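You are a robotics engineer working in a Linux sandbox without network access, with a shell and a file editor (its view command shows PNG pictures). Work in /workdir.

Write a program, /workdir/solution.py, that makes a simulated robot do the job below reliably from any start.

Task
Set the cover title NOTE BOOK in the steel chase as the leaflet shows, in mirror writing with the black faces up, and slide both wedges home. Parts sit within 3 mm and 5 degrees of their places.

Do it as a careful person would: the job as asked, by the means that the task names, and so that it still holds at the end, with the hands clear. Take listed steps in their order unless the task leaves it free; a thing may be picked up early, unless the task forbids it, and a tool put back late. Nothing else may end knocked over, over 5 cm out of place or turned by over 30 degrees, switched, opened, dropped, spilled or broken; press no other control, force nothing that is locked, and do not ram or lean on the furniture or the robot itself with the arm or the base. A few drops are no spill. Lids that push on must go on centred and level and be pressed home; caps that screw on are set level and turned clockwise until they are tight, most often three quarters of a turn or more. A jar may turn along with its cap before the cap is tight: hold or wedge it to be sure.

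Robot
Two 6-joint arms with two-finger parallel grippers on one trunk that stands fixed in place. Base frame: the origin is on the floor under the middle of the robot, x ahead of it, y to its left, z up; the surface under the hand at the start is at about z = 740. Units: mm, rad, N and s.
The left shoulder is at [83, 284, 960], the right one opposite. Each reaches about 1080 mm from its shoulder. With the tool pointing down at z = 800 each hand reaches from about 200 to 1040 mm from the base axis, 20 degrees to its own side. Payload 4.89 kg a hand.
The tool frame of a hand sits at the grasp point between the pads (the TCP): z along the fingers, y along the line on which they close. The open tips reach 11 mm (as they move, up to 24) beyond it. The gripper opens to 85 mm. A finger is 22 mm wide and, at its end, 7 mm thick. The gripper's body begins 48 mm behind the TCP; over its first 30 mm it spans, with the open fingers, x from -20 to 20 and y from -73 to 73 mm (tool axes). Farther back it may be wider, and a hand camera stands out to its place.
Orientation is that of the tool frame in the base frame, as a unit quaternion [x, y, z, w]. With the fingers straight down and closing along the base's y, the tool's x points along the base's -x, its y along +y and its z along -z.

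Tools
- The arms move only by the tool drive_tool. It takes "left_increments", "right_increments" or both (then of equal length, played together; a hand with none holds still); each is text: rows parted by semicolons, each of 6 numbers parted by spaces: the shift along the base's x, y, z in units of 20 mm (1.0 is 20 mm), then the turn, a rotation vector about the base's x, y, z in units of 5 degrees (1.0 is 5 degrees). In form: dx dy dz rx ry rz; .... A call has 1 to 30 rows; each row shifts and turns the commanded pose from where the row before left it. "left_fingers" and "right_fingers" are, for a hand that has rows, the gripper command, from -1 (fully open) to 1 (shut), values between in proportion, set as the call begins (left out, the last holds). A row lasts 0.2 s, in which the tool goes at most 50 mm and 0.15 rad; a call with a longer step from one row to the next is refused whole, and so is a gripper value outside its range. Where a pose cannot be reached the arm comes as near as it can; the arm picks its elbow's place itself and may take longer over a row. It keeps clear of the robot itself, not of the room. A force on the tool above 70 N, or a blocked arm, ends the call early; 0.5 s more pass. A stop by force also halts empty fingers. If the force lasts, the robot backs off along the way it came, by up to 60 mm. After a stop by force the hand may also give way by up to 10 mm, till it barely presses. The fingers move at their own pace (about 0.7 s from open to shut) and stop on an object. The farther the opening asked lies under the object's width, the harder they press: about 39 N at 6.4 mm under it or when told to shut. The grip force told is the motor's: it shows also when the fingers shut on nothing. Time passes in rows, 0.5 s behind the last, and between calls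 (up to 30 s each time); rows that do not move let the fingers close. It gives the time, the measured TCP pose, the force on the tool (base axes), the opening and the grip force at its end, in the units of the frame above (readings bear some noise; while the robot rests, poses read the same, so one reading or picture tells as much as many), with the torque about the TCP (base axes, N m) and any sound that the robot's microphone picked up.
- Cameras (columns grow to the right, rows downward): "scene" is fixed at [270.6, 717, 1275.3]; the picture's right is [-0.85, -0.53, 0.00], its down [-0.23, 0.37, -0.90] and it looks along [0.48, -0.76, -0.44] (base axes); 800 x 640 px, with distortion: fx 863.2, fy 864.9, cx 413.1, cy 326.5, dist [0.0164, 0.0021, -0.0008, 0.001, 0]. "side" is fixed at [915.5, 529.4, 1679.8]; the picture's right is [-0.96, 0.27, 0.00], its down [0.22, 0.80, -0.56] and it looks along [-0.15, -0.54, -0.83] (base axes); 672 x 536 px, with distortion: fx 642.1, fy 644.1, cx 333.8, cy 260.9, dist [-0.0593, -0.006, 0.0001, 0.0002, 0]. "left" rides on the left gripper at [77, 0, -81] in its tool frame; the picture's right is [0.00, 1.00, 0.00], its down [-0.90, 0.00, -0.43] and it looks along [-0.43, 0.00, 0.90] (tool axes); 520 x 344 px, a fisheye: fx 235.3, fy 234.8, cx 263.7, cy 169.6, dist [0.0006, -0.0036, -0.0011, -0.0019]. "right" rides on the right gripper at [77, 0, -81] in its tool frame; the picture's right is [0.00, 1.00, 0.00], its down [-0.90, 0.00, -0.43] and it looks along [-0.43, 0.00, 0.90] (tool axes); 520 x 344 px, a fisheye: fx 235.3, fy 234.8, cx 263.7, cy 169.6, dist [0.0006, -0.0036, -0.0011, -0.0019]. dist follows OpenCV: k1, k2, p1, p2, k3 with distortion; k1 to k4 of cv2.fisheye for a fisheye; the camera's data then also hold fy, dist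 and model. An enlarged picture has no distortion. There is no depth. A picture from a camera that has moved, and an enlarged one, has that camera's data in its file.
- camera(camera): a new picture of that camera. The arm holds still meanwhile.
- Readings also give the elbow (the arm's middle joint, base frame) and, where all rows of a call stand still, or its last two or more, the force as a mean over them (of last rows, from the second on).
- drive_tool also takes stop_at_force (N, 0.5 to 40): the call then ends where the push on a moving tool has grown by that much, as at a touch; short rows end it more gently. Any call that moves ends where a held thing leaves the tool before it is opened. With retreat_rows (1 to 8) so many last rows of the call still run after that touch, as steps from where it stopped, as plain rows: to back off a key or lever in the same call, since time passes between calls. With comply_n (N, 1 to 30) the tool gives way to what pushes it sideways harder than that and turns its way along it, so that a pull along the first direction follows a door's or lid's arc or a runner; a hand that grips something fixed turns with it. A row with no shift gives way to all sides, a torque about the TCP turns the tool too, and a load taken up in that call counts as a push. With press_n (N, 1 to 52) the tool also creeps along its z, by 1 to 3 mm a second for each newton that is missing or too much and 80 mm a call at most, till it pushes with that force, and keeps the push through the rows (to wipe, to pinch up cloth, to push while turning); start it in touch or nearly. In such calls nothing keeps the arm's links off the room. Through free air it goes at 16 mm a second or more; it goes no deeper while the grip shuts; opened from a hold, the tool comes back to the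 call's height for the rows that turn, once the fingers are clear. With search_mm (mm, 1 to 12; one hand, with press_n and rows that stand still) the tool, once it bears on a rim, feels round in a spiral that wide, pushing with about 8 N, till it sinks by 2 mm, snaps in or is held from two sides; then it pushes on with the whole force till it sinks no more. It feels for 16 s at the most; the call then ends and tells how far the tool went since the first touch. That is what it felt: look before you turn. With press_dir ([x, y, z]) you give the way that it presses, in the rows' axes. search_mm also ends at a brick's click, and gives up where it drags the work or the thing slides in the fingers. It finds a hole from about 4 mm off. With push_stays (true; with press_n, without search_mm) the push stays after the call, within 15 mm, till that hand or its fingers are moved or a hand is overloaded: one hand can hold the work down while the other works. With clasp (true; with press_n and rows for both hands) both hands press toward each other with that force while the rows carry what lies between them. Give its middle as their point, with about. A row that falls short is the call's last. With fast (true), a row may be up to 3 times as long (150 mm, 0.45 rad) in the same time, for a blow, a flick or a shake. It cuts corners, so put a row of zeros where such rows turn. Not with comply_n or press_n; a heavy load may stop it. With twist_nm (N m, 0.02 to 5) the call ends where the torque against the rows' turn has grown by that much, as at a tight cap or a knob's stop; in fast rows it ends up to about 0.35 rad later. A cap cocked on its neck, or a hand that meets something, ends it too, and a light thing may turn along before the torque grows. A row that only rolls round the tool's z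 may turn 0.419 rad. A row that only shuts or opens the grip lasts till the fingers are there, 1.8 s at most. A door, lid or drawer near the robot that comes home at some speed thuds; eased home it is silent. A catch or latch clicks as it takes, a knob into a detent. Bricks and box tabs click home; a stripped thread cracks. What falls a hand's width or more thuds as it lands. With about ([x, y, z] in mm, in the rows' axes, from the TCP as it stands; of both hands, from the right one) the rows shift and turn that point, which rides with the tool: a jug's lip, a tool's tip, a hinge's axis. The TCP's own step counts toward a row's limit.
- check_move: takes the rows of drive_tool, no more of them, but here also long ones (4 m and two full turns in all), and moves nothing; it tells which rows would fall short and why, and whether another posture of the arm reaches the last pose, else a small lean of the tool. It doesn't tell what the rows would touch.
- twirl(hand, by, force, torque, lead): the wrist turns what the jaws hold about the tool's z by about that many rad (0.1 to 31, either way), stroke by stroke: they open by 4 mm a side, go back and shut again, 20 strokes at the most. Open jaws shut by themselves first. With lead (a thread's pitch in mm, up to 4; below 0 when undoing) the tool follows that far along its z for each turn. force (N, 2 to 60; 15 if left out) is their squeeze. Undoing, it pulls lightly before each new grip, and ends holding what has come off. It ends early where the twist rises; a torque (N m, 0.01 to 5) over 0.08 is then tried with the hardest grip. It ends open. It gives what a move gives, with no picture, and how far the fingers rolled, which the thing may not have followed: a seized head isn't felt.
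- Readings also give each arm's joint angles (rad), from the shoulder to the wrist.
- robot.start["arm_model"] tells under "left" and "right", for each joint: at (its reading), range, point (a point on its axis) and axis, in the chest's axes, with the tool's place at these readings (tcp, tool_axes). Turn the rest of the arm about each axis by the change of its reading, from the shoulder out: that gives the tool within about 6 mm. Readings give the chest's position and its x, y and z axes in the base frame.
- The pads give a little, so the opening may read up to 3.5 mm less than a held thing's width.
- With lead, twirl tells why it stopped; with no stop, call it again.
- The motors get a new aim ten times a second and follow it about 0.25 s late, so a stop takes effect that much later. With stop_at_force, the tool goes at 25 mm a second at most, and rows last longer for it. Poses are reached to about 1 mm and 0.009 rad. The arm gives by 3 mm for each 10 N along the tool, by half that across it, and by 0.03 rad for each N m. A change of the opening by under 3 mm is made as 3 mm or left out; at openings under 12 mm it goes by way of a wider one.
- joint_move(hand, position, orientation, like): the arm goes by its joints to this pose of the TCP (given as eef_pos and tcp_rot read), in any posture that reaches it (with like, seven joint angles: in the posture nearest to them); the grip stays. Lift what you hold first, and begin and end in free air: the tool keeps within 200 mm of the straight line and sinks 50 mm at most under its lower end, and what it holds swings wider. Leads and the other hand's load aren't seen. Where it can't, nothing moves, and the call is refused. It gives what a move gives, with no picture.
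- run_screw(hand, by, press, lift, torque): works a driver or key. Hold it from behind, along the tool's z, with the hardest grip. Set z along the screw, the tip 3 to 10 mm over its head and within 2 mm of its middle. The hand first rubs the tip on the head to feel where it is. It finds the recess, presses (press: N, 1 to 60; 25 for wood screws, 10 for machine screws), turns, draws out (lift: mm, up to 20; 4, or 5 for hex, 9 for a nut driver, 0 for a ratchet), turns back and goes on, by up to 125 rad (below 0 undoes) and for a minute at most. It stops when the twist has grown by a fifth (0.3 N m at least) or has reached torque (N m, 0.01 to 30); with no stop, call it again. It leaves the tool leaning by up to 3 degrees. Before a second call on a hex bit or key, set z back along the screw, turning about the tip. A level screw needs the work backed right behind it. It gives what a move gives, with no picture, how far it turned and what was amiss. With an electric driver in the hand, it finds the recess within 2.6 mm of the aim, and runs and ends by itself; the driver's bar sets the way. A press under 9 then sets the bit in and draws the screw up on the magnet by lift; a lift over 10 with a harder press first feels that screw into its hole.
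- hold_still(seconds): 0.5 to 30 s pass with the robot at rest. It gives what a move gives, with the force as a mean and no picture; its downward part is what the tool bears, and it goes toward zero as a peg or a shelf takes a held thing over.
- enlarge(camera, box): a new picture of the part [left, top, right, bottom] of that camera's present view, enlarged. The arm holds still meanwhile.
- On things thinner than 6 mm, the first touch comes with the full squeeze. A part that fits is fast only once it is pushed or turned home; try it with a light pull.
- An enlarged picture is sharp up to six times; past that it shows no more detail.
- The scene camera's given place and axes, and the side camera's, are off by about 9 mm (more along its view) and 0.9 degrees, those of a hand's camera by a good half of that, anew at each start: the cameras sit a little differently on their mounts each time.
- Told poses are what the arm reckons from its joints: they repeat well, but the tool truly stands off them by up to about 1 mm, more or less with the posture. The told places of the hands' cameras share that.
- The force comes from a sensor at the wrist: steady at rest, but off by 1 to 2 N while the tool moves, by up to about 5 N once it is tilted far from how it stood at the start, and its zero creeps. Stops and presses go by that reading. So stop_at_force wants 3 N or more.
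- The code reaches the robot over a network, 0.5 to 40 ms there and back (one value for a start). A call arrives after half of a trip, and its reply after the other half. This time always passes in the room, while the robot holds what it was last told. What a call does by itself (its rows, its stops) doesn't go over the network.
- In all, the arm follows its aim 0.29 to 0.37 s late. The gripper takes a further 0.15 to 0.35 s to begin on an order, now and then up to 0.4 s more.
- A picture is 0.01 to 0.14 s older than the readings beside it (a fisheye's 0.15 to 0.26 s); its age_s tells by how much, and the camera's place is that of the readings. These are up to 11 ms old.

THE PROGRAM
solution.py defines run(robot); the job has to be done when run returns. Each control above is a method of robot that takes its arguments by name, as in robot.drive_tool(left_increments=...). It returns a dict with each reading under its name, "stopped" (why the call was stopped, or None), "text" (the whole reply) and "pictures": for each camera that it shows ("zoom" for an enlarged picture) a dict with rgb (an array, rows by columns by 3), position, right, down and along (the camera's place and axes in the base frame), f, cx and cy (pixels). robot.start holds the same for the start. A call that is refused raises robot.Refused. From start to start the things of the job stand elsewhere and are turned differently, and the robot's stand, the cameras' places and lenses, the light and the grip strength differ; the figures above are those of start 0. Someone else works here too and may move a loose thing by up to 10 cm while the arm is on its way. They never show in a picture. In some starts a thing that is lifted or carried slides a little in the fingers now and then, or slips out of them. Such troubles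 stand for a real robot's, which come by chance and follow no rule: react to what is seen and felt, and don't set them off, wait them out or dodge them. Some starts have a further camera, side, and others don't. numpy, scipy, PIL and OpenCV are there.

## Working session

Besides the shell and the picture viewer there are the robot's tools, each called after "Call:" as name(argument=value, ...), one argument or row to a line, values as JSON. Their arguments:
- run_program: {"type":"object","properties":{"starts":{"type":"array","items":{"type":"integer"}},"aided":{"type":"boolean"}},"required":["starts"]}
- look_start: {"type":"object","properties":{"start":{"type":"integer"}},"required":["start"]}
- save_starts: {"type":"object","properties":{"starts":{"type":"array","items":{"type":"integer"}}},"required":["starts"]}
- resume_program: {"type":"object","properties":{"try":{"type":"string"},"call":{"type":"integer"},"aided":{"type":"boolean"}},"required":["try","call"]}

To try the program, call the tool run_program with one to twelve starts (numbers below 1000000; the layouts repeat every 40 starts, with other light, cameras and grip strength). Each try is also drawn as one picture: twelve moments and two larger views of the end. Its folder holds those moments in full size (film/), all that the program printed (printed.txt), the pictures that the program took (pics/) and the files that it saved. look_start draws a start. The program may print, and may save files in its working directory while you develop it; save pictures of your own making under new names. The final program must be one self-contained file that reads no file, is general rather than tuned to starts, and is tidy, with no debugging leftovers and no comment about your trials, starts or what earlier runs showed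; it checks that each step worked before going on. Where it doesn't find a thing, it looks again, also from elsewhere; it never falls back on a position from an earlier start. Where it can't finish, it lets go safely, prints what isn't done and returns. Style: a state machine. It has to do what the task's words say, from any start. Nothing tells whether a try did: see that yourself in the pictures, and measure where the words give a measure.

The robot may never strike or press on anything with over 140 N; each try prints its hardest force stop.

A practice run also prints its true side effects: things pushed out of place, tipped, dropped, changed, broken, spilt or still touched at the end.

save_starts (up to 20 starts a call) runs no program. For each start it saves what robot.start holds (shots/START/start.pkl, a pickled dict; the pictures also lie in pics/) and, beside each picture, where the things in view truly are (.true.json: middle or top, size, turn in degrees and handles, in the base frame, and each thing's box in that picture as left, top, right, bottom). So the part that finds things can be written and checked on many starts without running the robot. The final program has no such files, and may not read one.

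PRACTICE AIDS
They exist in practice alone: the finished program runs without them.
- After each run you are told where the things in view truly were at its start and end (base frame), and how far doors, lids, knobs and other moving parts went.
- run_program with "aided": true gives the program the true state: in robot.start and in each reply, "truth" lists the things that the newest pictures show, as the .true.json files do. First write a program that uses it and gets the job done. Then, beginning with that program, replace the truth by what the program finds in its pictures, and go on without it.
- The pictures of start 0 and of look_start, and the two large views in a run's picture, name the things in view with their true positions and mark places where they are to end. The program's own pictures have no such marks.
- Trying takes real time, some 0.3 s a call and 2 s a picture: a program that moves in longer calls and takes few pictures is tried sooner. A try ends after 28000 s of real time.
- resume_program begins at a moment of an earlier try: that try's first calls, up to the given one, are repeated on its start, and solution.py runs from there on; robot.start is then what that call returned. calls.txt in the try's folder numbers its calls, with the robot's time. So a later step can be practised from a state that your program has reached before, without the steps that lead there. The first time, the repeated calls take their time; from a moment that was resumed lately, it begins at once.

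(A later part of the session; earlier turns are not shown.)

```bash
cd /workdir && cat src/a_geometry.py src/b_parts.py
```

```text
"""Sets NOTE BOOK in the steel chase and locks it up with the two wedges.

Lengths are in mm. A pose is a 4 x 4 matrix in the robot's base frame. The frame of the
chase has its origin on the floor, in the inner corner that the leaflet shows top left;
x runs to the right along the head, y towards the head (so the forme lies at y < 0).
"""
import functools
import itertools

import cv2
import numpy as np
from scipy.optimize import least_squares
from scipy.spatial.transform import Rotation

UP = np.array([0.0, 0.0, 1.0])
DOWN = np.diag([-1.0, 1.0, -1.0])


# ---------------------------------------------------------------- geometry

def pose(position=(0, 0, 0), rotation=np.eye(3)):
    matrix = np.eye(4)
    matrix[:3, :3], matrix[:3, 3] = rotation, position
    return matrix


def turn(axis, degrees):
    axis = np.eye(3)["xyz".index(axis)] if isinstance(axis, str) else axis
    return Rotation.from_rotvec(axis * np.radians(degrees)).as_matrix()


def flat(x, y, z, yaw):
    return pose((x, y, z), turn("z", yaw))


def shifted(poses, shift):
    result = np.array(poses)
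    result[..., :3, 3] += shift
    return result


def inverse(matrix):
    return np.linalg.inv(matrix)


def apply(matrix, points):
    """Points carried by one pose, or by each of a stack of poses."""
    points = np.asarray(points, float)
    if matrix.ndim == 2:
        return points @ matrix[:3, :3].T + matrix[:3, 3]
    return points @ matrix[:, :3, :3].transpose(0, 2, 1) + matrix[:, None, :3, 3]


def nudged(poses, steps):
    """Poses moved by steps of (shift, rotation vector), each about its own origin."""
    steps = np.atleast_2d(steps)
    result = np.array(np.broadcast_to(poses, (len(steps), 4, 4)))
    result[:, :3, :3] = Rotation.from_rotvec(steps[:, 3:]).as_matrix() @ result[:, :3, :3]
    result[:, :3, 3] += steps[:, :3]
    return result


def yaw_of(matrix):
    return np.degrees(np.arctan2(matrix[1, 0], matrix[0, 0]))


def wrap(degrees):
    return (degrees + 180) % 360 - 180


def unit(vector):
    return vector / (np.linalg.norm(vector, axis=-1, keepdims=True) + 1e-9)


def box_corners(x, y, z):
    return np.array(list(itertools.product(x, y, z)), float)


def hull(points):
    return cv2.convexHull(np.asarray(points, np.float32)[:, :2].copy())[:, 0]


def sample(image, pixels):
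    """Image values at pixel positions of any shape."""
    points = pixels.reshape(-1, 2).astype(np.float32)
    count = len(points)
    points = np.resize(points, (count // 1024 + 1, 1024, 2))
    values = cv2.remap(image, points, None, cv2.INTER_LINEAR, borderMode=cv2.BORDER_REPLICATE)
    return values.reshape(-1, *image.shape[2:])[:count].reshape(pixels.shape[:-1] + image.shape[2:])


def angle_between(first, second):
    cosine = (np.trace(first[:3, :3].T @ second[:3, :3]) - 1) / 2
    return np.degrees(np.arccos(np.clip(cosine, -1, 1)))


def distance(first, second):
    return np.linalg.norm(first[:3, 3] - second[:3, 3])


def lean_of(tools):
    """Degrees by which a tool, or each of a stack, is off pointing straight down."""
    return np.degrees(np.arccos(np.clip(-tools[..., 2, 2], -1, 1)))


def along_outline(corners, count):
    """So many points on each side of a closed outline."""
    shares = np.linspace(0, 1, count, endpoint=False)[:, None, None]
    return (corners + shares * (np.roll(corners, -1, axis=0) - corners)).reshape(-1, corners.shape[1])


def depth_inside(outline, point):
    """How far a point lies inside an outline (below 0: outside)."""
    return cv2.pointPolygonTest(hull(outline), (float(point[0]), float(point[1])), True)


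def at_height(outline, z):
    return np.column_stack([outline[:, :2], np.full(len(outline), z)])
# ---------------------------------------------------------------- the parts

CHASE_OUTSIDE, CHASE_INSIDE = np.array([202.0, 162.0]), np.array([170.0, 130.0])
RIM_SEEN = CHASE_OUTSIDE - 0.6       # its edges are rounded
TABLE = 740.0                        # about; the true height is felt
WALL, FLOOR, BOARD = 12.0, 7.0, 12.0  # rim over floor, floor over board, board over table
TO_HEAD, TO_LEFT = np.array([0.0, 1.0, 0.0]), np.array([-1.0, 0.0, 0.0])
RELIEF = 3.0                         # the black face stands this far proud of the brass

# The black faces as seen from above: half width, then strokes as (thickness, points).
RING = [(7.45 * np.cos(a), 8.7 * np.sin(a)) for a in np.linspace(0, 2 * np.pi, 33)]
GLYPHS = {
    "N": (11.8, [(5, [(-9.3, 12), (-9.3, -12)]), (5, [(9.3, 12), (9.3, -12)]), (5, [(-9.9, -12), (9.9, 12)])]),
    "O": (9.7, [(4, RING)]),
    "T": (8.9, [(3.6, [(-10, 8.5), (10, 8.5)]), (4.8, [(0, 9), (0, -12)])]),
    "E": (7.5, [(4.5, [(5.2, -12), (5.2, 12)]), (3.5, [(9, 8.6), (-9, 8.6)]), (3.5, [(9, 0.1), (-5, 0.1)]),
                (3.5, [(9, -8.6), (-9, -8.6)])]),
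    "B": (8.1, [(4.3, [(5.9, -12), (5.9, 12)]),
                (3.8, [(6, 8.6), (-2, 8.6), (-4.3, 7.3), (-5, 5), (-4.3, 2.4), (-1.5, 0.3), (6, 0.3)]),
                (3.8, [(-2, 0.2), (-5.1, -1.8), (-5.9, -4.5), (-5.1, -7.2), (-2.5, -8.6), (6, -8.6)])]),
    "K": (10.5, [(5, [(8, -12), (8, 12)]), (3.8, [(-9, 12), (5.6, -1)]), (4.4, [(-9, -12), (1.5, 1)])]),
    "rule": (50, [(2.4, [(-52, 0), (52, 0)])]),
}


class Kind:
    """A kind of part: an upright prism on a four-sided outline, about its own middle."""
    FACES = [(0, 1, 2, 3), (7, 6, 5, 4), (0, 4, 5, 1), (1, 5, 6, 2), (2, 6, 7, 3), (3, 7, 4, 0)]

    def __init__(self, name, material, outline, height, half_turns=""):
        self.name, self.material, self.height = name, material, height
        self.outline = np.array(outline, float)
        self.corners = np.array([(x, y, z) for z in (height / 2, -height / 2) for x, y in outline])
        self.size = np.ptp(self.corners, axis=0)
        self.symmetries = [np.eye(4)] + [pose(rotation=turn(axis, 180)) for axis in half_turns]
        self.faces = self.corners[np.array(self.FACES)]
        self.middles = self.faces.mean(axis=1)
        across = np.cross(self.faces[:, 2] - self.faces[:, 0], self.faces[:, 3] - self.faces[:, 1])
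        self.normals, self.areas = unit(across), np.linalg.norm(across, axis=1) / 2
        sides = [{frozenset(e) for e in zip(f, f[1:] + f[:1])} for f in self.FACES]
        edges = sorted(set.union(*sides), key=sorted)
        self.edges = np.array([sorted(e) for e in edges])
        self.edge_faces = np.array([[i for i, s in enumerate(sides) if e in s] for e in edges])
        s, t = (g.reshape(-1, 1, 1) for g in np.meshgrid(*[np.linspace(0.1, 0.9, 5)] * 2))
        a, b, c, d = self.faces.transpose(1, 0, 2)
        self.face_points = ((a + s * (b - a)) * (1 - t) + (d + s * (c - d)) * t).transpose(1, 0, 2)
        self.glyph = self._glyph(*GLYPHS[name]) if name in GLYPHS else None
        self.solid = self.corners + [0, 0, RELIEF] * (self.corners[:, 2:] > 0) * (name in GLYPHS)

    def _glyph(self, half_width, strokes):
        """Points of the printing face, and how black each is."""
        half = self.size[:2] / 2
        image = np.zeros(np.round(half[::-1] * 20).astype(int), np.float32)
        for thickness, points in strokes:
            line = np.round((np.array(points) + half) * 10).astype(np.int32)
            cv2.polylines(image, [line], False, 1.0, round(thickness * 10))
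        y, x = np.indices(image.shape) / 10 - half[::-1, None, None]
        image *= (np.abs(x) < half_width) & (np.abs(y) < 10.3)
        columns, rows = (np.linspace(1.2 - h, h - 1.2, n) for h, n in zip(half, (15, 16)))
        points = box_corners(columns, rows, [self.height / 2 + 0.7 * RELIEF])
        return points, sample(cv2.GaussianBlur(image, (0, 0), 4), (points[:, :2] + half) * 10)

    def resting(self, face):
        """A rotation that lays this face down."""
        return Rotation.align_vectors([-UP], [self.normals[face]])[0].as_matrix()

    def stands_on(self, face):
        """Whether its weight falls well within this face."""
        moments = cv2.moments(hull(self.outline))
        weight = np.array([moments["m10"], moments["m01"], 0]) / moments["m00"]
        rotation = self.resting(face)
        return depth_inside(self.faces[face] @ rotation.T, rotation @ weight) > 3.6

    def face_down(self, place):
        return int((self.normals @ place[2, :3]).argmin())

    def upright(self, place, within=50):
        return max((place @ s)[2, 2] for s in self.symmetries) > np.cos(np.radians(within))

    def roofs(self, place):
        """The faces that look upwards."""
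        return list(apply(place, self.solid)[np.array(self.FACES)][self.normals @ place[2, :3] > 0.05])

    def lowest(self, poses):
        return apply(poses, self.solid)[..., 2].min(axis=-1)

    def nearest_twin(self, place, wanted):
        """Of the poses that look the same as this one, the one turned most like the wanted one."""
        return max((place @ s for s in self.symmetries), key=lambda p: np.trace(p[:3, :3].T @ wanted[:3, :3]))


def rectangle(width, depth):
    return [(-width / 2, -depth / 2), (width / 2, -depth / 2), (width / 2, depth / 2), (-width / 2, depth / 2)]


def make_kinds():
    letters = {"N": 26, "O": 21.8, "T": 20, "E": 18, "B": 18.8, "K": 23.8}
    kinds = [Kind(name, "brass", rectangle(width, 25), 21, "z" * (name in "NO")) for name, width in letters.items()]
    kinds += [
        Kind("rule", "brass", rectangle(101, 8), 21, "z"),
        Kind("spacer", "lead", rectangle(17, 25), 19, "xyz"),
        Kind("bar", "beech", rectangle(133, 20), 18, "xyz"),
        Kind("block", "beech", rectangle(30, 58), 18, "xyz"),
        Kind("long stick", "walnut", [(-66, -20.5), (66, 1.5), (66, 20.5), (-66, 20.5)], 18),
        Kind("short stick", "walnut", [(-10.5, -39), (-2.5, -39), (10.5, 39), (-10.5, 39)], 18),
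        Kind("wedge", "orange", [(-15, -9.5), (15, -12), (15, 12), (-15, 9.5)], 20, "x"),
    ]
    return {kind.name: kind for kind in kinds}


KINDS = make_kinds()


class Slot:
    """The place of a part in the chase, with u to the right and v towards the foot.

    The part is lowered at one of its landings (shifts in u and v, and a turn), slid to the
    left until slack mm are left, let go, and pushed the rest of the way.
    """

    def __init__(self, name, u, v, yaw=0.0, landings=((7, 18, 0), (7, 22, 0)), slack=0.5, way=TO_HEAD):
        self.kind, self.slack, self.way = KINDS[name], slack, way
        self.home = flat(u, -v, self.kind.height / 2, yaw)
        self.landings = [flat(u + du, -v - dv, self.kind.height / 2, yaw + turned) for du, dv, turned in landings]
        self.is_wedge = name == "wedge"
        self.place = None  # where its part was last seen, in the frame of the chase
        self.pushes = 0
        self.stops = []    # the ways in which a push has brought it to a stop
        self.jammed = False

    def slid(self, landing):
        """A landing, moved to the left as far as the part goes while it is held."""
        if self.slack is None:
            return landing
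        left = [apply(place, self.kind.corners)[:, 0].min() for place in (self.home, landing)]
        return shifted(landing, [left[0] - left[1], 0, 0])

    def short_of_home(self, way):
        """How far the farthest corner has yet to go this way."""
        return ((apply(self.home, self.kind.corners) - apply(self.place, self.kind.corners)) @ way).max()

    def sits_well(self):
        return distance(self.place, self.home) < 2.4 and angle_between(self.place, self.home) < 4


def make_slots():
    """The forme in the leaflet's order."""
    def line(names, v):
        edges = 30 + np.cumsum([0] + [KINDS[name].size[0] for name in names])
        return [Slot(name, (left + right) / 2, v) for name, left, right in zip(names, edges, edges[1:])]

    taper = np.degrees(np.arctan(2.5 / 30))
    return [
        Slot("bar", 66.5, 10),
        Slot("block", 15, 49),
        *line(["spacer", "E", "T", "O", "N"], 32.5),
        Slot("rule", 80.5, 49, slack=0.8),
        *line(["spacer", "K", "O", "O", "B"], 65.5),
        Slot("short stick", 143.7, 39, landings=[(7, 28, 0), (7, 32, 0)], slack=1.2),
        Slot("long stick", 66, 98.5, landings=[(7, dv, -yaw) for dv in (9, 11, 13) for yaw in (5, 6.5, 8)]),
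        Slot("wedge", 69.5, 119.2, taper, [(du, dv, -taper) for du in (62, 66) for dv in (-3, -5)], None, TO_LEFT),
        Slot("wedge", 159.3, 37.5, -90 - taper, [(du, dv, taper) for du in (-3, -5) for dv in (50, 58)], None),
    ]
```

```bash
cd /workdir && cat src/c_view.py
```

```text
# ---------------------------------------------------------------- pictures

# Shades of each material as (log R/G, log B/G), counted from the colour of the board.
SHADES = {
    "board": [(0, 0), (0.03, -0.03), (-0.04, 0.06), (-0.09, 0.02)],
    "table": [(-0.24, 0.05), (-0.32, 0.05), (-0.42, 0.11), (-0.27, 0.15)],
    "grey": [(-0.07, 0.19), (-0.11, 0.24), (-0.14, 0.29), (-0.2, 0.33)],
    "beech": [(0.1, -0.13), (0.15, -0.18), (0.22, -0.28)],
    "walnut": [(0.06, 0.12), (0.13, 0.07), (0.19, 0.0), (0.26, -0.08)],
    "brass": [(0.05, -0.4), (0.09, -0.55), (0.17, -0.5), (0.19, -0.78), (-0.14, -0.33),
              (-0.15, -0.52), (-0.05, -0.75)],
    "orange": [(0.42, -0.42), (0.5, -0.62), (0.56, -0.88)],
}
MATERIALS = list(SHADES)
SOFTNESS = 0.025


def log_colours(rgb, blur):
    """Per pixel: log R/G, log B/G and log G."""
    red, green, blue = cv2.split(np.log(cv2.GaussianBlur(rgb.astype(np.float32), (0, 0), blur) + 4))
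    return cv2.merge([red - green, blue - green, green])


def camera_pose(picture):
    axes = np.column_stack([picture["right"], picture["down"], picture["along"]])
    return pose(picture["position"], Rotation.from_matrix(axes).as_matrix())


class Camera:
    """What is learnt about a hand's camera: its mounting error and its colour cast."""

    def __init__(self):
        self.error = np.eye(4)
        self.board_colour = None

    def balance(self, views):
        """Takes the commonest warm colour in the views as that of the board."""
        colours = np.concatenate([log_colours(v.rgb, 1.5)[::5, ::5].reshape(-1, 3) for v in views])
        warm = colours[(colours[:, 0] > -0.08) & (colours[:, 0] - colours[:, 1] > 0.12)]
        if len(warm) > 300:
            self.board_colour = np.median(warm, axis=0).astype(np.float32)
            for view in views:
                view.cache.clear()
        return self.board_colour is not None


class View:
    """An enlarged (pinhole) picture of a hand's camera."""

    def __init__(self, picture, camera, hand_solids=()):
        self.rgb, self.camera = picture["rgb"], camera
        self.told = camera_pose(picture)
        self.focal = picture["f"]
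        self.middle = np.array([picture["cx"], picture["cy"]]) - 0.5
        self.hand_solids = hand_solids
        self.cache = {}

    @property
    def pose(self):
        return self.told @ self.camera.error

    @property
    def eye(self):
        return self.pose[:3, 3]

    def project(self, points, camera=None):
        camera = self.pose if camera is None else camera
        local = (points - camera[:3, 3]) @ camera[:3, :3]
        return self.middle + self.focal * local[..., :2] / np.maximum(local[..., 2:], 5.0)

    def rays(self, pixels):
        pixels = np.asarray(pixels, float)
        local = np.concatenate([(pixels - self.middle) / self.focal, np.ones_like(pixels[..., :1])], -1)
        return local @ self.pose[:3, :3].T

    def on_plane(self, pixels, z):
        rays = self.rays(pixels)
        return self.eye + rays * (z - self.eye[2]) / np.minimum(rays[..., 2:], -0.05)

    def scale(self, point):
        """Pixels to the mm at a point."""
        return self.focal / max((point - self.eye) @ self.pose[:3, 2], 20.0)

    def paint(self, solids, grow=0):
        """Mask of what these convex solids, each given by its corners, cover."""
        mask = np.zeros(self.rgb.shape[:2], np.uint8)
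        for corners in solids:
            outline = np.clip(hull(self.project(corners)), -20000, 20000)
            cv2.fillConvexPoly(mask, np.round(outline * 8).astype(np.int32), 1, shift=3)
        return cv2.dilate(mask, np.ones((2 * grow + 1,) * 2, np.uint8)) > 0

    def _cached(self, key, make):
        if key not in self.cache:
            self.cache[key] = make()
        return self.cache[key]

    def free(self):
        """Pixels that are neither on the rim of the picture nor hidden by the hand."""
        def make():
            mask = ~self.paint(self.hand_solids, 4)
            mask[:2], mask[-2:], mask[:, :2], mask[:, -2:] = False, False, False, False
            return mask
        return self._cached("free", make)

    def shows(self, points):
        return sample(self.free().astype(np.float32), self.project(points)) > 0.9

    def colours(self, blur=1.0):
        return self._cached(blur, lambda: log_colours(self.rgb, blur) - self.camera.board_colour)

    def share(self, material):
        """Per pixel, from 0 to 1, how surely it shows this material (or "black")."""
        return self._cached("shares", self._classify)[material]

    def _classify(self):
        colours = self.colours()
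        a, b, light = cv2.split(colours)
        distance = np.array([np.min([np.hypot(a - p, b - q) for p, q in SHADES[m]], axis=0)
                             for m in MATERIALS])
        distance[MATERIALS.index("walnut")] += 0.25 * np.maximum(light + 0.3, 0)
        weight = np.exp((distance.min(axis=0) - distance) / SOFTNESS)
        shares = dict(zip(MATERIALS, weight / weight.sum(axis=0)))
        dark = np.clip((-0.75 - light) / 0.3, 0, 1)
        shares["black"] = (shares["grey"] + shares["walnut"] * (light < -1.1)) * dark
        shares["lead"] = shares["grey"] * (1 - dark)
        shares["dark brown"] = shares["board"] * np.clip((-0.9 - light) / 0.3, 0, 1) * (a > -0.06)
        return shares
```

```bash
cd /workdir && cat src/d_site.py
```

```text
# ---------------------------------------------------------------- the work place

def components(mask, least):
    """Pixel coordinates of each patch of a mask that has at least so many pixels."""
    count, labels, stats, _ = cv2.connectedComponentsWithStats(mask.astype(np.uint8))
    return [np.argwhere(labels == i)[:, ::-1] for i in range(1, count) if stats[i, 4] >= least]


def morph(mask, operation, size):
    kernel = cv2.getStructuringElement(cv2.MORPH_ELLIPSE, (size, size))
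    return cv2.morphologyEx(mask.astype(np.uint8), operation, kernel) > 0


class Overview:
    """The views laid together into a map from above, as if all lay at one height."""
    ORIGIN, CELL, CELLS = np.array([350.0, -900.0]), 2.0, (460, 750)

    def __init__(self, views, z):
        grid = self.place(np.dstack(np.meshgrid(*map(np.arange, self.CELLS))))
        grid = np.dstack([grid, np.full(grid.shape[:2], z)])
        self.label = np.full(grid.shape[:2], -1)
        steepest = np.full(grid.shape[:2], 0.3)
        for view in views:
            steep = unit(view.eye - grid)[..., 2] * view.shows(grid)
            shares = np.dstack([view.share(m) for m in MATERIALS[:3]]).astype(np.float32)
            shares = sample(shares, view.project(grid))
            label = np.where(shares.max(axis=2) > 0.5, shares.argmax(axis=2), -1)
            self.label = np.where(steep > steepest, label, self.label)
            steepest = np.maximum(steep, steepest)

    def place(self, cells):
        return self.ORIGIN + self.CELL * cells

    def patches(self, material, area):
        mask = morph(self.label == MATERIALS.index(material), cv2.MORPH_OPEN, 3)
        return [self.place(p) for p in components(mask, area / self.CELL ** 2)]


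def spot_chase(views, z):
    """Rough pose of the middle of the chase's rim: the patch of grey that has its size."""
    best, least = None, 45.0
    for patch in Overview(views, z).patches("grey", 9000):
        (x, y), size, yaw = cv2.minAreaRect(hull(patch))
        if size[0] < size[1]:
            size, yaw = size[::-1], yaw + 90
        misfit = np.abs(np.array(size) - CHASE_OUTSIDE).sum()
        if misfit < least:
            best, least = flat(x, y, z, yaw), misfit
    return best


class Site:
    """The fixed things: the board on the table, the leaflet behind it, the walls."""

    def __init__(self, board, leaflet, table, level):
        self.board, self.leaflet, self.table, self.level = board, leaflet, table, level

    @staticmethod
    def spot(views, level):
        """The site as the views show it, given the height of the board's top; or None."""
        overview = Overview(views, level)
        boards, tables = overview.patches("board", 30000), overview.patches("table", 10000)
        if not boards or not tables:
            return None
        board = np.percentile(max(boards, key=len), (0.4, 99.6), axis=0)
        (_, right), (back, left) = board
        grey = np.concatenate(overview.patches("grey", 2000) + [np.zeros((0, 2))])
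        grey = grey[(np.abs(grey[:, 0] - back - 20) < 20) & (grey[:, 1] > right - 50) & (grey[:, 1] < left)]
        if len(grey) < 500:
            return None
        leaflet = np.percentile(grey[:, 0], 2), *np.percentile(grey[:, 1], (0.2, 99.8))
        return Site(box_corners(*board.T, [level])[[0, 1, 3, 2]], leaflet, hull(np.concatenate(tables)), level)

    def roofs(self):
        """The fixed things as flat pieces of surface; the unknown left of the board counts as tall."""
        def slab(x, y, z):
            return box_corners(x, y, [self.level + z])[[0, 1, 3, 2]]

        foot, right, left = self.leaflet
        back, side = self.table[:, 0].max(), self.table[:, 1].min()
        slope = slab((foot, foot + 140), (right - 4, left + 4), 0)
        slope[2:, 2] += 270
        return [self.board, slope, slab((foot + 140, 1400), (right - 4, left + 4), 270),
                slab((back, 1400), (-1100, 800), 900), slab((200, 1400), (-1100, side), 900),
                slab((350, 1400), (self.board[:, 1].max() + 170, 800), 150)]

    def may_hold_part(self, point):
        """Whether a loose part could lie there: near the board, and not on the leaflet."""
        foot, right, left = self.leaflet
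        on_leaflet = point[0] > foot - 12 and right - 25 < point[1] < left + 25
        return depth_inside(self.board, point) > -140 and not on_leaflet


class Terrain:
    """The height of all that is in the way, on a grid of 1 mm, also grown by some margins."""
    ORIGIN, CELLS, MARGINS = np.array([200.0, -1100.0]), np.array([1200, 1900]), (0, 1, 2, 3, 5, 8)

    def __init__(self, table, roofs):
        self.heights = np.full(self.CELLS, table, np.float32)
        for roof in roofs:
            self._raise(roof)
        self.layers, grown = [], self.heights
        for margin in range(self.MARGINS[-1] + 1):
            if margin in self.MARGINS:
                self.layers.append((margin, grown))
            grown = cv2.dilate(grown, cv2.getStructuringElement((cv2.MORPH_CROSS, cv2.MORPH_RECT)[margin % 2], (3, 3)))

    def _raise(self, roof):
        corners = roof[:, :2] - self.ORIGIN
        low = np.clip(corners.min(axis=0).astype(int), 0, self.CELLS - 1)
        high = np.clip(corners.max(axis=0).astype(int) + 2, low + 1, self.CELLS)
        mask = np.zeros(high - low, np.uint8)
        cv2.fillConvexPoly(mask, np.round((corners - low)[:, ::-1] * 8).astype(np.int32), 1, shift=3)
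        a, b, c = np.linalg.lstsq(np.column_stack([corners - low, np.ones(len(roof))]), roof[:, 2], rcond=None)[0]
        x, y = np.ogrid[:mask.shape[0], :mask.shape[1]]
        window = self.heights[low[0]:high[0], low[1]:high[1]]
        window[:] = np.maximum(window, mask * np.clip(a * x + b * y + c, roof[:, 2].min(), roof[:, 2].max()))

    def cells(self, points):
        cells = np.clip(np.round(points[..., :2] - self.ORIGIN).astype(int), 0, self.CELLS - 1)
        return cells[..., 0] * self.CELLS[1] + cells[..., 1]

    def clearance(self, points):
        """For each set in a stack of sets of points, the margin that it keeps; -1 if it hits something."""
        cells, z = self.cells(points), points[..., 2]
        result, alive = np.full(len(points), -1.0), np.arange(len(points))
        for margin, heights in self.layers:
            alive = alive[(z[alive] >= heights.ravel()[cells[alive]] + 1.2 + 0.5 * margin).all(axis=1)]
            result[alive] = margin
        return result

    def room(self, points, z):
        """How far around each point all is flat at this height."""
        level = (np.abs(self.heights - z) < 0.5).astype(np.uint8)
        return cv2.distanceTransform(level, cv2.DIST_L2, 5).ravel()[self.cells(points)]


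def rim_marks(view, rim, reach):
    """Where the outer edge of the rim shows in a view: (points of the rim, normals, pixels)."""
    grey = view.colours()[..., 1] - view.colours()[..., 0]
    corners = at_height(np.array(rectangle(*RIM_SEEN)), 0)
    scale = view.scale(rim[:3, 3])
    offsets = np.arange(-reach * scale - 4, reach * scale + 4.1, 0.5)
    marks = []
    for start, end in zip(corners, np.roll(corners, -1, axis=0)):
        for share in np.linspace(0.12, 0.88, 7):
            points = start + np.outer(share + np.linspace(-0.05, 0.05, 21), end - start)
            world = apply(rim, points)
            if not view.shows(world).all():
                continue
            pixels = view.project(world)
            along = unit(pixels[-1] - pixels[0])
            normal = np.array([-along[1], along[0]])
            normal *= np.sign(normal @ (pixels[10] - view.project(rim[:3, 3])))
            profile = sample(grey, pixels[:, None] + offsets[:, None] * normal).mean(axis=0)
            drop = np.convolve(profile, [-1] * 4 + [0] + [1] * 4, "valid") / 4
            peak = drop.argmax()
            if drop[peak] > 0.05 and 3 < peak < len(drop) - 4:
                weight = np.maximum(drop[peak - 4:peak + 5] - 0.5 * drop[peak], 0)
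                offset = weight @ offsets[peak:peak + 9] / weight.sum()
                marks.append((points[10], normal, pixels[10] + offset * normal))
    return [np.array(column) for column in zip(*marks)]


def fit_rim(views, rim, reaches, calibrate=False, known=False):
    """The rim's pose on its level, or None.

    With calibrate, the camera's mounting error is fitted too; with known, the given pose is trusted.
    """
    camera, given, error = views[0].camera, rim, views[0].camera.error
    prior = np.array([1.0 if known else 0.0] * 3 + [0.15, 0.15, 0.07] + [0.4] * 3)[:9 if calibrate else 3]
    values = np.zeros(len(prior))

    def place(p):
        return nudged(given, [p[0], p[1], 0, 0, 0, p[2] / 100])[0]

    def mount(p):
        return nudged(np.eye(4), np.append(p[3:6], p[6:] / 200))[0] if calibrate else error

    def misses(p):
        return np.concatenate([((v.project(apply(place(p), points), v.told @ mount(p)) - pixels) * normals).sum(axis=1)
                               / v.scale(rim[:3, 3]) for v, points, normals, pixels in marks])

    def softened(p):
        miss = misses(p)
        return np.append(miss / (1 + (miss / (0.2 * reach)) ** 2) ** 0.25, p * prior)

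    for reach in reaches:
        marks = [(v, *m) for v in views for m in [rim_marks(v, rim, reach)] if m]
        if sum(len(m[1]) for m in marks) < 6:
            return None
        values = least_squares(softened, values).x
        rim, camera.error = place(values), mount(values)
    good = np.abs(misses(values)) < 1.2
    points = np.concatenate([m[1] for m in marks])[good]
    on_ends = (np.abs(points[:, 0]) > RIM_SEEN[0] / 2 - 1).sum()
    return rim if good.mean() > 0.7 and min(on_ends, len(points) - on_ends) >= 3 else None


def rim_stays(view, rim):
    """Whether what the view shows of the rim is where it was."""
    marks = rim_marks(view, rim, 5)
    if not marks:
        return False
    points, normals, pixels = marks
    misses = ((view.project(apply(rim, points)) - pixels) * normals).sum(axis=1) / view.scale(rim[:3, 3])
    return (np.abs(misses) < 1.8).sum() >= max(4, 0.7 * len(misses))
```

```bash
cd /workdir && cat src/e_recognise.py
```

```text
# ---------------------------------------------------------------- finding parts in views

PART_MATERIALS = ("orange", "brass", "walnut", "lead", "beech")
LOOKALIKES = {"brass": ("beech",), "walnut": ("beech", "dark brown")}
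COMPASS = np.array([(np.cos(a), np.sin(a)) for a in np.arange(40) * np.pi / 20])


def own_share(view, material):
    """How surely a pixel belongs to a part of this material, whose shaded sides may look like another."""
    return sum(view.share(shade) for shade in (material, *LOOKALIKES.get(material, ())))


def blobs(view, material, level, ignore=None):
    """The patches of a material as (outline in pixels, middle in the room, area in mm2, whole)."""
    scale = view.scale(view.on_plane(np.array([260.0, 260.0]), level))
    size = 2 * max(1, round(0.9 * scale)) + 1
    usable = view.free() if ignore is None else view.free() & ~ignore
    core = (view.share(material) > 0.5) & usable
    if material == "brass":
        rim = morph(core, cv2.MORPH_DILATE, 3 * size)
        core = morph(core | (rim & (view.share("black") > 0.5)), cv2.MORPH_CLOSE, size)
    core = morph(core, cv2.MORPH_OPEN, size)
    own = morph((own_share(view, material) > 0.5) & usable, cv2.MORPH_OPEN, size)
    edge = ~morph(view.free(), cv2.MORPH_ERODE, 5)
    found = []
    for pixels in components(core, 50 * scale ** 2):
        patch = np.zeros(core.shape, bool)
        patch[pixels[:, 1], pixels[:, 0]] = True
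        if (view.share(material)[patch] > 0.5).mean() < 0.25:
            continue
        for _ in range(20 if material == "walnut" else 2):
            patch |= morph(patch, cv2.MORPH_DILATE, size) & own
        outline = hull(np.argwhere(patch)[:, ::-1])
        ground = view.on_plane(outline, level).astype(np.float32)
        moments = cv2.moments(ground[:, :2].copy())
        if moments["m00"] > 90:
            middle = np.array([moments["m10"], moments["m01"], level * moments["m00"]]) / moments["m00"]
            found.append((outline, middle, moments["m00"], not edge[patch].any()))
    return found


def fit_outlines(kind, sightings, middle):
    """Poses, from every way to lie, at which the part's outlines are those sighted, and their misfits."""
    poses = np.array([pose(middle, turn("z", yaw) @ kind.resting(face))
                      for face in range(6) for yaw in range(0, 360, 40)])
    targets = []
    for view, outline in sightings:
        reach = outline @ COMPASS.T
        trusted = sample(morph(view.free(), cv2.MORPH_ERODE, 7).astype(np.float32), outline[reach.argmax(axis=0)])
        targets.append((view, reach.max(axis=0) + 0.5, (trusted > 0.9) / view.scale(middle)))

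    def misses(places, shown):
        corners = apply(places, kind.corners)
        return np.concatenate([((view.project(corners) @ COMPASS.T + shown[..., None]).max(axis=1) - reach)
                               * weight - 0.3 * (weight > 0) for view, reach, weight in targets], axis=1)

    steps = np.diag([1, 1, 1] + [2 / kind.size.max()] * 3)
    for round_ in range(14):
        shown = np.zeros((len(poses), 8))
        if kind.material == "lead":  # its upright faces mirror the ground and do not show
            facing_up = poses[:, 2, :3] @ kind.normals.T > 0.55
            shown -= 1e4 * (facing_up @ np.eye(8)[np.array(kind.FACES)].sum(axis=1) == 0)
        miss = misses(poses, shown)
        slopes = np.stack([(misses(nudged(poses, np.tile(0.05 * s, (len(poses), 1))), shown) - miss) / 0.05
                           for s in steps], axis=2)
        weighted = (slopes / np.maximum(np.abs(miss), 0.7)[..., None]).transpose(0, 2, 1)
        damping = np.diag([0.3] * 3 + [30 if round_ < 3 else 0.3] * 2 + [0.3])
        poses = nudged(poses, -np.linalg.solve(weighted @ slopes + damping, weighted @ miss[..., None])[..., 0] @ steps)
    return poses, np.minimum(np.abs(miss), 4).mean(axis=1)


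class Evidence:
    """Rates poses of a kind of part by its edges, its material and its black face in the views."""

    def __init__(self, kind, views, middle, top_only=False, cover=(), held=False):
        self.kind, self.top_only, self.layers = kind, top_only, []
        for view in views:
            scale = view.scale(middle)
            visible = (view.free() | held) & ~view.paint(cover)
            maps = np.float32(np.dstack([own_share(view, kind.material), view.colours()[..., 2], visible, view.share("black")]))
            levels = []
            for width in (1.4, 0.45):
                blur = max(1.0, round(0.55 * width * scale, 1))
                colours = view.colours(blur) * np.float32([1, 1, 0.6])
                levels.append((max(width * scale, 1.2), colours, cv2.GaussianBlur(maps, (0, 0), blur)))
            self.layers.append((view, levels))

    def rate(self, poses, fine=True):
        """From about 0 (nothing there) to about 1 for each pose."""
        sums = np.sum([self._rate_view(view, *levels[fine], poses) for view, levels in self.layers], axis=0)
        edges, outline, faces, glyph = sums[::2] / (sums[1::2] + 1e-6)
        rating = 0.6 * edges + 0.4 * faces if self.top_only else 0.4 * edges + 0.3 * outline + 0.3 * faces
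        if self.kind.glyph is None:
            return rating
        return 0.6 * rating + 0.4 * np.where(sums[7] > 0.25, glyph, 0.35)

    def facing(self, poses, view):
        """Per pose and face: the cosine of the angle at which the view meets it."""
        normals = self.kind.normals @ poses[:, :3, :3].transpose(0, 2, 1)
        return (unit(view.eye - apply(poses, self.kind.middles)) * normals).sum(axis=2), normals[..., 2]

    def _shown(self, values, visible):
        """Ratings of points, with a middling one for those that are hidden."""
        return visible * values + (1 - visible) * (0.85 if self.top_only else 0.45)

    def _rate_view(self, view, width, colours, maps, poses):
        kind = self.kind
        facing, upward = self.facing(poses, view)
        shown = facing > 0.03
        if self.top_only or kind.material == "lead":
            shown &= upward > 0.55
        corners = view.project(apply(poses, kind.corners))
        start, end = corners[:, kind.edges[:, 0]], corners[:, kind.edges[:, 1]]
        across = unit(end - start)[..., ::-1] * [1, -1]
        across *= np.sign(((start - corners.mean(axis=1, keepdims=True)) * across).sum(axis=2, keepdims=True))
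        points = start[:, :, None] + np.linspace(0.1, 0.9, 6)[:, None] * (end - start)[:, :, None]
        outer, inner = points + width * across[:, :, None], points - width * across[:, :, None]
        on_edge = sample(colours, points)  # a joint between like parts is a dark line, not a step
        contrast = sum(np.linalg.norm(sample(colours, side) - on_edge, axis=3) for side in (outer, inner))
        outer, inner = sample(maps, outer), sample(maps, inner)
        sides = shown[:, kind.edge_faces].sum(axis=2)[..., None]
        length = np.sqrt(np.linalg.norm(end - start, axis=2))[..., None] * (sides > 0)
        visible = np.minimum(outer[..., 2], inner[..., 2])
        edges = self._shown(np.minimum(1.3 * contrast / (contrast + 0.1), 1), visible)
        outline = self._shown(inner[..., 0] - outer[..., 0], visible)
        on_faces = sample(maps, view.project(apply(poses, kind.face_points.reshape(-1, 3)))).reshape(-1, 6, 25, 4)
        own = self._shown(on_faces[..., 0], on_faces[..., 2]).mean(axis=2)
        glyph, glyph_weight = np.zeros((2, len(poses)))
        if kind.glyph is not None:
            own[:, 0], glyph = self._rate_glyph(sample(maps, view.project(apply(poses, kind.glyph[0]))), facing[:, 0])
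            glyph_weight = np.clip(0.4 + 4 * facing[:, 0], 0, 1)
        area = kind.areas * facing * shown
        return [(edges * length).mean(axis=2).sum(axis=1), length.sum(axis=(1, 2)),
                (outline * length * (sides == 1)).mean(axis=2).sum(axis=1), (length * (sides == 1)).sum(axis=(1, 2)),
                (own * area).sum(axis=1), area.sum(axis=1), glyph * glyph_weight, glyph_weight]

    def _rate_glyph(self, samples, facing):
        """How brassy the shoulder is, and how well the black face fits: by its pattern, or seen edge on by its colour."""
        wanted = self.kind.glyph[1]
        brass, light, visible, black = samples.transpose(2, 0, 1)
        tone = visible * (np.average(light, 1, visible + 1e-6)[:, None] - light)
        pattern = tone @ unit(wanted - wanted.mean()) / np.maximum(np.linalg.norm(tone, axis=1), 0.2 * len(wanted) ** 0.5)
        edge_on = np.clip((0.7 - facing) / 0.2, 0, 1)
        colour = np.minimum(1.2 * np.average(self._shown(black, visible), 1, wanted), 0.9)
        shoulder = np.average(self._shown(np.minimum(brass + black * edge_on[:, None], 1), visible), 1, 1 - wanted)
        return shoulder, pattern + edge_on * (colour - pattern)

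    def climb(self, place, spread, axes=np.eye(3), first=120):
        """The best pose near this one, and its rating. spread: mm along and degrees about the axes."""
        random = np.random.default_rng(0)
        spread = np.append(spread[:3], np.radians(spread[3:]))
        settled = np.repeat([2.0, 5 / self.kind.size.max()], 3)
        for round_ in range(12):
            steps = (random.uniform(-1, 1, (120 if round_ else first, 6)) * spread).reshape(-1, 3) @ axes.T
            steps = steps.reshape(-1, 6)
            steps[0] = 0
            best = np.argsort(-self.rate(nudged(place, steps), fine=round_ > 3))
            place = nudged(place, steps[best[:12 if round_ else 1]].mean(axis=0))[0]
            spread = np.minimum(spread * (0.8 if round_ else 1), settled)
        return place, float(self.rate(place[None])[0])


def laid_flat(kind, place, most=7.0):
    """The pose set level on the face that it nearly lies on; None if it leans more than this."""
    normals = kind.normals @ place[:3, :3].T
    normal = normals[normals[:, 2].argmin()]
    if -normal[2] < np.cos(np.radians(most)):
        return None
    return pose(place[:3, 3], Rotation.align_vectors([-UP], [normal])[0].as_matrix() @ place[:3, :3])


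def crossing(sightings, z):
    """The point at which the sight lines to these outlines meet; in doubt, at this height."""
    matrix, vector = np.diag([0, 0, 0.01]), 0.01 * z * UP
    for view, outline in sightings:
        ray = unit(view.rays((outline.min(axis=0) + outline.max(axis=0)) / 2))
        matrix, vector = matrix + np.eye(3) - np.outer(ray, ray), vector + view.eye - ray * (ray @ view.eye)
    return np.linalg.solve(matrix, vector)


def guesses_by_outline(material, sightings, z):
    """For each kind of this material, the poses at which it would show these outlines."""
    middle = crossing(sightings, z)
    fits = [(kind, *fit_outlines(kind, sightings, middle)) for kind in KINDS.values() if kind.material == material]
    least = min(misfit.min() for _, _, misfit in fits)
    return [(kind, poses[misfit < least + 0.9]) for kind, poses, misfit in fits]


def guesses_by_trial(material, views, outline, levels, cover):
    """For each kind of this material, poses all over an outline at which its corners fall on the material."""
    random = np.random.default_rng(0)
    masks = [morph((own_share(v, material) + v.share("black") > 0.4) | ~v.free() | v.paint(cover), cv2.MORPH_CLOSE, 9)
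             .astype(np.float32) for v in views]
    low, high = outline[:, :2].min(axis=0), outline[:, :2].max(axis=0)
    guesses = []
    for kind in (kind for kind in KINDS.values() if kind.material == material):
        count = int(np.clip(np.prod(high - low) * kind.size.max() * len(levels) / len(kind.symmetries), 2e4, 4e5))
        lying = np.array([pose(rotation=kind.resting(face)) for face in range(6)])
        poses = shifted(lying, -np.outer(kind.lowest(lying), UP))[random.integers(6, size=count)]
        poses = nudged(poses, np.column_stack([random.uniform(low, high, (count, 2)), random.choice(levels, count),
                                               np.outer(random.uniform(0, 2 * np.pi, count), UP)]))
        for view, mask in zip(views, masks):
            corners = apply(poses, kind.corners - 2 * np.sign(kind.corners))
            poses = poses[(sample(mask, view.project(corners)) > 0.5).sum(axis=1) >= (4 if material == "lead" else 8)]
        guesses.append((kind, poses[:40000]))
    return guesses


def recognise(guesses, views, levels, cover, expected=None):
    """The best (kind, pose, rating) that can be made of these guesses.

    levels: the heights that the part may lie on; cover: the solids of other parts;
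    expected: a (kind, pose) that is likelier than others.
    """
    def hovering(kind, place):
        return min(kind.lowest(place) - levels, key=abs)

    def odds(kind, place):
        likely = expected is not None and kind is expected[0] \
            and angle_between(kind.nearest_twin(place, expected[1]), expected[1]) < 15
        return 0.04 * kind.upright(place) + 0.04 * likely - 0.02 * np.clip(abs(hovering(kind, place)) - 1, 0, 5)

    rated = []
    for kind, poses in guesses:
        if len(poses):
            evidence = Evidence(kind, views, poses[0, :3, 3], cover=cover)
            ratings = np.concatenate([evidence.rate(poses[i:i + 2000], fine=False) for i in range(0, len(poses), 2000)])
            rated += [(ratings[i] + odds(kind, poses[i]), evidence, poses[i]) for i in np.argsort(-ratings)[:60]]
    tried, results = [], [(-1, None, None, 0.0)]
    for _, evidence, place in sorted(rated, key=lambda g: -g[0]):
        kind, swing = evidence.kind, 150 / evidence.kind.size.max()
        if len(tried) == 7 or any(k is kind and angle_between(kind.nearest_twin(place, p), p) < 12
                                  and distance(place, p) < 5 for k, p in tried):
            continue
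        tried.append((kind, place))
        place, rating = evidence.climb(place, (1.2, 1.2, 1.2, swing, swing, swing))
        level = laid_flat(kind, place)
        if level is not None:
            level, level_rating = evidence.climb(level, (0.8, 0.8, 0.8, 0, 0, 0.4 * swing))
            if level_rating > rating - 0.04:
                place, rating = level, level_rating
        results.append((rating + odds(kind, place), kind, place, rating))
    _, kind, place, rating = max(results, key=lambda r: r[0])
    if kind is not None and abs(hovering(kind, place)) < 4:
        sight = unit(np.mean([view.eye for view in views], axis=0) - place[:3, 3])
        place = shifted(place, -sight * hovering(kind, place) / sight[2])
    return kind, place, rating
```

```bash
cd /workdir && cat src/f_arm.py
```

```text
# ---------------------------------------------------------------- the arms

SHOULDERS = {"left": np.array([60.0, 420.0, 960.0]), "right": np.array([60.0, -420.0, 960.0])}
PARKED = {"left": pose((540, 440, 1090), DOWN), "right": pose((540, -470, 1090), DOWN)}
WIDEST = 85.0
FINGER = 22.0
RELEASE = 5.0  # how much wider than a part the fingers open to leave it in the chase


class Trouble(Exception):
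    """A step did not go as planned."""


def tip_reach(opening):
    """How far the fingertips stand beyond the TCP; they swing on links."""
    return np.sqrt(57.0 ** 2 - ((opening - 13.5) / 2) ** 2) - 33.7


def finger_thickness(from_tip):
    return min(7 + 0.2 * from_tip, 12.0)


def make_hand():
    """Points on the hand: x, y, z in the tool's frame, and how they follow the shut and the open fingers."""
    rows = []
    for side, x, up in itertools.product((-1, 1), np.linspace(-11, 11, 5), (0, 4, 9, 15, 23, 36)):
        rows += [(x, side * out * finger_thickness(up), -up, side * (1 - out), side * out, 1) for out in (0, 0.5, 1)]
    rows += [(x, side * 28, -46, 0, side, 1) for side in (-1, 1) for x in (-16, 0, 16)]
    body = [box_corners((-24, 0, 24), np.linspace(-76, 76, 7), (-46, -80)),
            box_corners((62, 100), (-19, 19), (-68, -108)), box_corners((-60,), (-28, 0, 28), (-60, -118))]
    body += [np.column_stack([50 * COMPASS[::4], np.full(10, z)]) for z in (-70, -125, -180)]
    return np.array(rows + [(*point, 0, 0, 0) for point in np.concatenate(body)])


HAND = make_hand()
BALL = 66 * unit(np.array([p for p in box_corners((-1, 0, 1), (-1, 0, 1), (-1, 0)) if p.any()]))


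def hand_points(shut, opening):
    """Points of the hand with its fingers anywhere between two openings, or a stack of such."""
    shut, opening = (np.asarray(width, float)[..., None] for width in np.broadcast_arrays(shut, opening))
    y = HAND[:, 1] + (HAND[:, 3] * shut + HAND[:, 4] * opening) / 2
    return np.stack([np.broadcast_to(HAND[:, 0], y.shape), y, HAND[:, 2] + HAND[:, 5] * tip_reach(shut)], axis=-1)


def way_out(tools):
    """The steepest direction in which the open fingers slide off a part."""
    closing = tools[..., :3, 1]
    return unit(UP - closing * closing[..., 2:])


class Arm:
    """One arm with its hand and camera."""

    def __init__(self, robot, side):
        self.robot, self.side, self.reading = robot, side, robot.start
        self.shoulder = SHOULDERS[side]
        self.lens = robot.start["pictures"][side]
        self.mount = inverse(self.tool) @ camera_pose(self.lens)
        self.camera = Camera()
        self.load = None  # corners of what it holds, in the tool's frame
        self.width = None

    @property
    def tool(self):
        rotation = Rotation.from_quat(self.reading[self.side + "_tcp_rot"]).as_matrix()
        return pose(self.reading[self.side + "_eef_pos"], rotation)

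    @property
    def opening(self):
        return float(self.reading[self.side + "_opening"])

    # -- what it can reach

    def bearing(self, points):
        """Direction from the shoulder in degrees, and level distance."""
        out = points - self.shoulder
        return np.degrees(np.arctan2(out[..., 1], out[..., 0])), np.hypot(out[..., 0], out[..., 1])

    def wrist(self, tools):
        """For a stack of tool poses: the joints of the wrist, and the mm of reach left over (below 0: none)."""
        outward = 1 if self.side == "left" else -1
        along = tools[:, :3, 2]
        last = tools[:, :3, 3] - 242 * along
        bearing, far = self.bearing(last)
        pan = np.radians(bearing) + outward * np.arcsin(134 / np.maximum(far, 135))
        sideways = np.column_stack([-np.sin(pan), np.cos(pan), 0 * pan])
        link = np.cross(along, sideways)
        middle = last - 100 * unit(link)
        first = middle + outward * 134 * sideways
        rolled_over = (tools[:, :3, 0] * unit(link)).sum(axis=1) > np.cos(np.radians(16))
        awkward = rolled_over | (np.linalg.norm(link, axis=1) < 0.35) | (far < 300) | (outward * last[:, 1] < -230)
        spare = 808 - np.linalg.norm(first - self.shoulder, axis=1)
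        return np.stack([last, middle, first], axis=1), np.where(awkward, -1000, spare)

    def clearance(self, terrain, tools, points):
        """The margin that these points of the tool and the wrist keep at each pose; -1 if none, or out of reach."""
        joints, spare = self.wrist(tools)
        result, within = np.full(len(tools), -1.0), spare >= 0
        if within.any():
            balls = (joints[within][:, :, None] + BALL).reshape(within.sum(), -1, 3)
            carried = apply(tools[within], points if points.ndim == 2 else points[within])
            result[within] = terrain.clearance(np.concatenate([carried, balls], axis=1))
        return result

    def drawn_in(self, tool):
        """The pose, moved towards the shoulder if it lies too far out."""
        inward = unit((self.shoulder - tool[:3, 3]) * [1, 1, 0])
        for _ in range(4):
            spare = self.wrist(tool[None])[1][0]
            if -500 < spare < 3:
                tool = shifted(tool, inward * (6 - spare))
        return tool

    # -- moving

    def between(self, start, end, step=35.0):
        """Poses in a line to the end, a row apart, that turn the way on which the wrist does not roll over."""
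        leans, headings = [], []
        for tool in (start, end):
            lean = Rotation.align_vectors([tool[:3, 2]], [-UP])[0]
            bearing = self.bearing(tool[:3, 3])[0]
            leans.append(lean.as_rotvec(degrees=True))
            headings.append(bearing + wrap(yaw_of(lean.as_matrix().T @ tool[:3, :3] @ DOWN) - bearing))
        turning = np.linalg.norm(leans[1] - leans[0]) + abs(headings[1] - headings[0])
        count = int(max(distance(start, end) / step, turning / 7.5)) + 1
        shares = np.arange(1, count + 1)[:, None] / count
        rotations = (Rotation.from_rotvec(leans[0] + shares * (leans[1] - leans[0]), degrees=True)
                     * Rotation.from_rotvec(UP * (headings[0] + shares * (headings[1] - headings[0])), degrees=True))
        positions = start[:3, 3] + shares * (end[:3, 3] - start[:3, 3])
        return np.array([pose(p, r @ DOWN) for p, r in zip(positions, rotations.as_matrix())])

    def through(self, stations, step=35.0):
        ends = [self.tool, *stations]
        legs = [self.between(a, b, step) for a, b in zip(ends, ends[1:]) if not np.allclose(a, b)]
        return np.concatenate(legs or [ends[-1][None]])

    def drive(self, path, opening=None, **options):
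        """Takes the tool through these poses, a row each. Tells whether it was stopped."""
        if opening is not None:
            options[self.side + "_fingers"] = float(np.clip(1 - 2 * opening / WIDEST, -1, 1))
        for first in range(0, len(path), 30):
            poses = np.concatenate([[self.tool], path[first:first + 30]])
            turns = Rotation.from_matrix(poses[1:, :3, :3] @ poses[:-1, :3, :3].transpose(0, 2, 1))
            rows = np.hstack([np.diff(poses[:, :3, 3], axis=0) / 20, turns.as_rotvec(degrees=True) / 5]).round(5)
            options[self.side + "_increments"] = ";".join(" ".join(f"{v + 0:.5f}" for v in row) for row in rows)
            self.reading = self.robot.drive_tool(**options)
            if self.load is not None and self.opening < self.width - 4:
                self.load = None
                raise Trouble("the part slipped out of the fingers")
            if self.reading["stopped"]:
                return True
        return False

    def move(self, *stations, opening=None, step=35.0):
        """Goes through free air, and comes to rest."""
        path = self.through(stations, step)
        stopped = self.drive(np.concatenate([path, path[-1:]]), opening)
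        if stopped or distance(self.tool, path[-1]) > 6 or angle_between(self.tool, path[-1]) > 3:
            raise Trouble("the arm did not get there: " + str(self.reading["stopped"]))

    def feel(self, goal, force, slow=10.0):
        """Goes straight on, the last mm slowly, until it meets this force. Tells whether it did."""
        start = self.tool
        rest = distance(start, goal) - slow
        brisk = shifted(goal, unit(start[:3, 3] - goal[:3, 3]) * slow)
        path = [self.between(start, brisk, 4.5), self.between(brisk, goal, 1.2)] if rest > 1 else \
            [self.between(start, goal, 1.2)]
        return self.drive(np.concatenate(path), stop_at_force=force)

    def fingers(self, opening):
        if opening > 0:
            self.load = None
        self.drive([self.tool], opening)

    def route(self, terrain, goal, opening, level, detours, shunned=None):
        """Stations of a short free way to a pose, or None. It avoids passing over the shunned outline."""
        points = hand_points(*sorted([self.opening, opening]))
        if self.load is not None:
            points = np.concatenate([points, self.load, (self.load[:, None] + self.load).reshape(-1, 3) / 2])
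        ends = np.array([self.tool, goal])
        at_ends = self.clearance(terrain, ends, points)
        best, least = None, np.inf
        for height in (0, 100, 150, 230, 330):
            raised = [self.drawn_in(shifted(end, UP * max(level + height - end[2, 3], 0))) for end in ends]
            turning = self.between(*raised, step=1e3)
            halfway = turning[(len(turning) - 1) // 2][:3, :3]
            for detour in (None, *detours):
                aside = [] if detour is None else [pose([*detour[:2], max(p[2, 3] for p in raised)], halfway)]
                stations = [raised[0], *aside, raised[1], goal]
                length = sum(distance(a, b) for a, b in zip([self.tool] + stations, stations))
                if length >= least:
                    continue
                path = self.through(stations, 12.0)
                if shunned is not None:
                    length += 400 * any(depth_inside(shunned, p) > 0 for p in path[:, :3, 3])
                near_end = np.linalg.norm(path[:, None, :3, 3] - ends[:, :3, 3], axis=2) < 30
                needed = np.where(near_end, np.minimum(at_ends, 3), 8).min(axis=1)
                if length < least and (self.clearance(terrain, path, points) >= needed).all():
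                    best, least = stations, length
        return best

    # -- looking

    def viewpoints(self, terrain, target, away):
        """Free poses of the tool from which the camera sees the target from so far away."""
        bearing = self.bearing(target)[0]
        tools = []
        for lean, heading in itertools.product((0, 16, 32), range(-120, 121, 30)):
            rotation = turn("z", bearing) @ turn("y", -lean) @ turn("z", heading) @ DOWN
            for across, down in itertools.product((-0.4, 0, 0.4), (-0.25, -0.08, 0.1)):
                seen = apply(self.mount, away * unit(np.array([across, down, 1])))
                tools.append(pose(target - rotation @ seen, rotation))
        tools = np.array(tools)
        eyes = apply(tools, self.mount[None, :3, 3])
        sight = target + np.linspace(0.3, 1, 8)[:, None] * (eyes - target)
        free = self.clearance(terrain, shifted(tools, -10 * UP), hand_points(0, WIDEST)) >= 8
        return tools[free & (terrain.clearance(sight) >= 5) & (self.wrist(tools)[1] > 5)]

    def look(self, target, radius):
        """An enlarged picture of what lies within the radius of a point."""
        local = apply(inverse(self.tool @ self.mount), target)
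        off_axis = np.arctan2(np.hypot(*local[:2]), local[2])
        middle = np.array([self.lens["cx"], self.lens["cy"]]) + self.lens["f"] * off_axis * unit(local[:2])
        half = self.lens["f"] * np.arctan(radius / np.linalg.norm(local))
        size = np.array(self.lens["rgb"].shape[1::-1]) - 1
        box = np.concatenate([np.clip(middle - half, 0, size - 40), np.clip(middle + half, 40, size)])
        reply = self.robot.enlarge(camera=self.side, box=[round(edge) for edge in box])
        inner, tip = self.opening / 2 - 1, tip_reach(self.opening)
        hand = [box_corners((-12, 12), (s * inner, s * (inner + 14)), (tip - 42, tip + 1)) for s in (-1, 1)]
        hand += [box_corners((-16, 16), (s * (inner - 6), s * 73), (-78, tip - 37)) for s in (-1, 1)]
        hand += [] if self.load is None else [self.load]
        return View(reply["pictures"]["zoom"], self.camera, [apply(self.tool, solid) for solid in hand])
```

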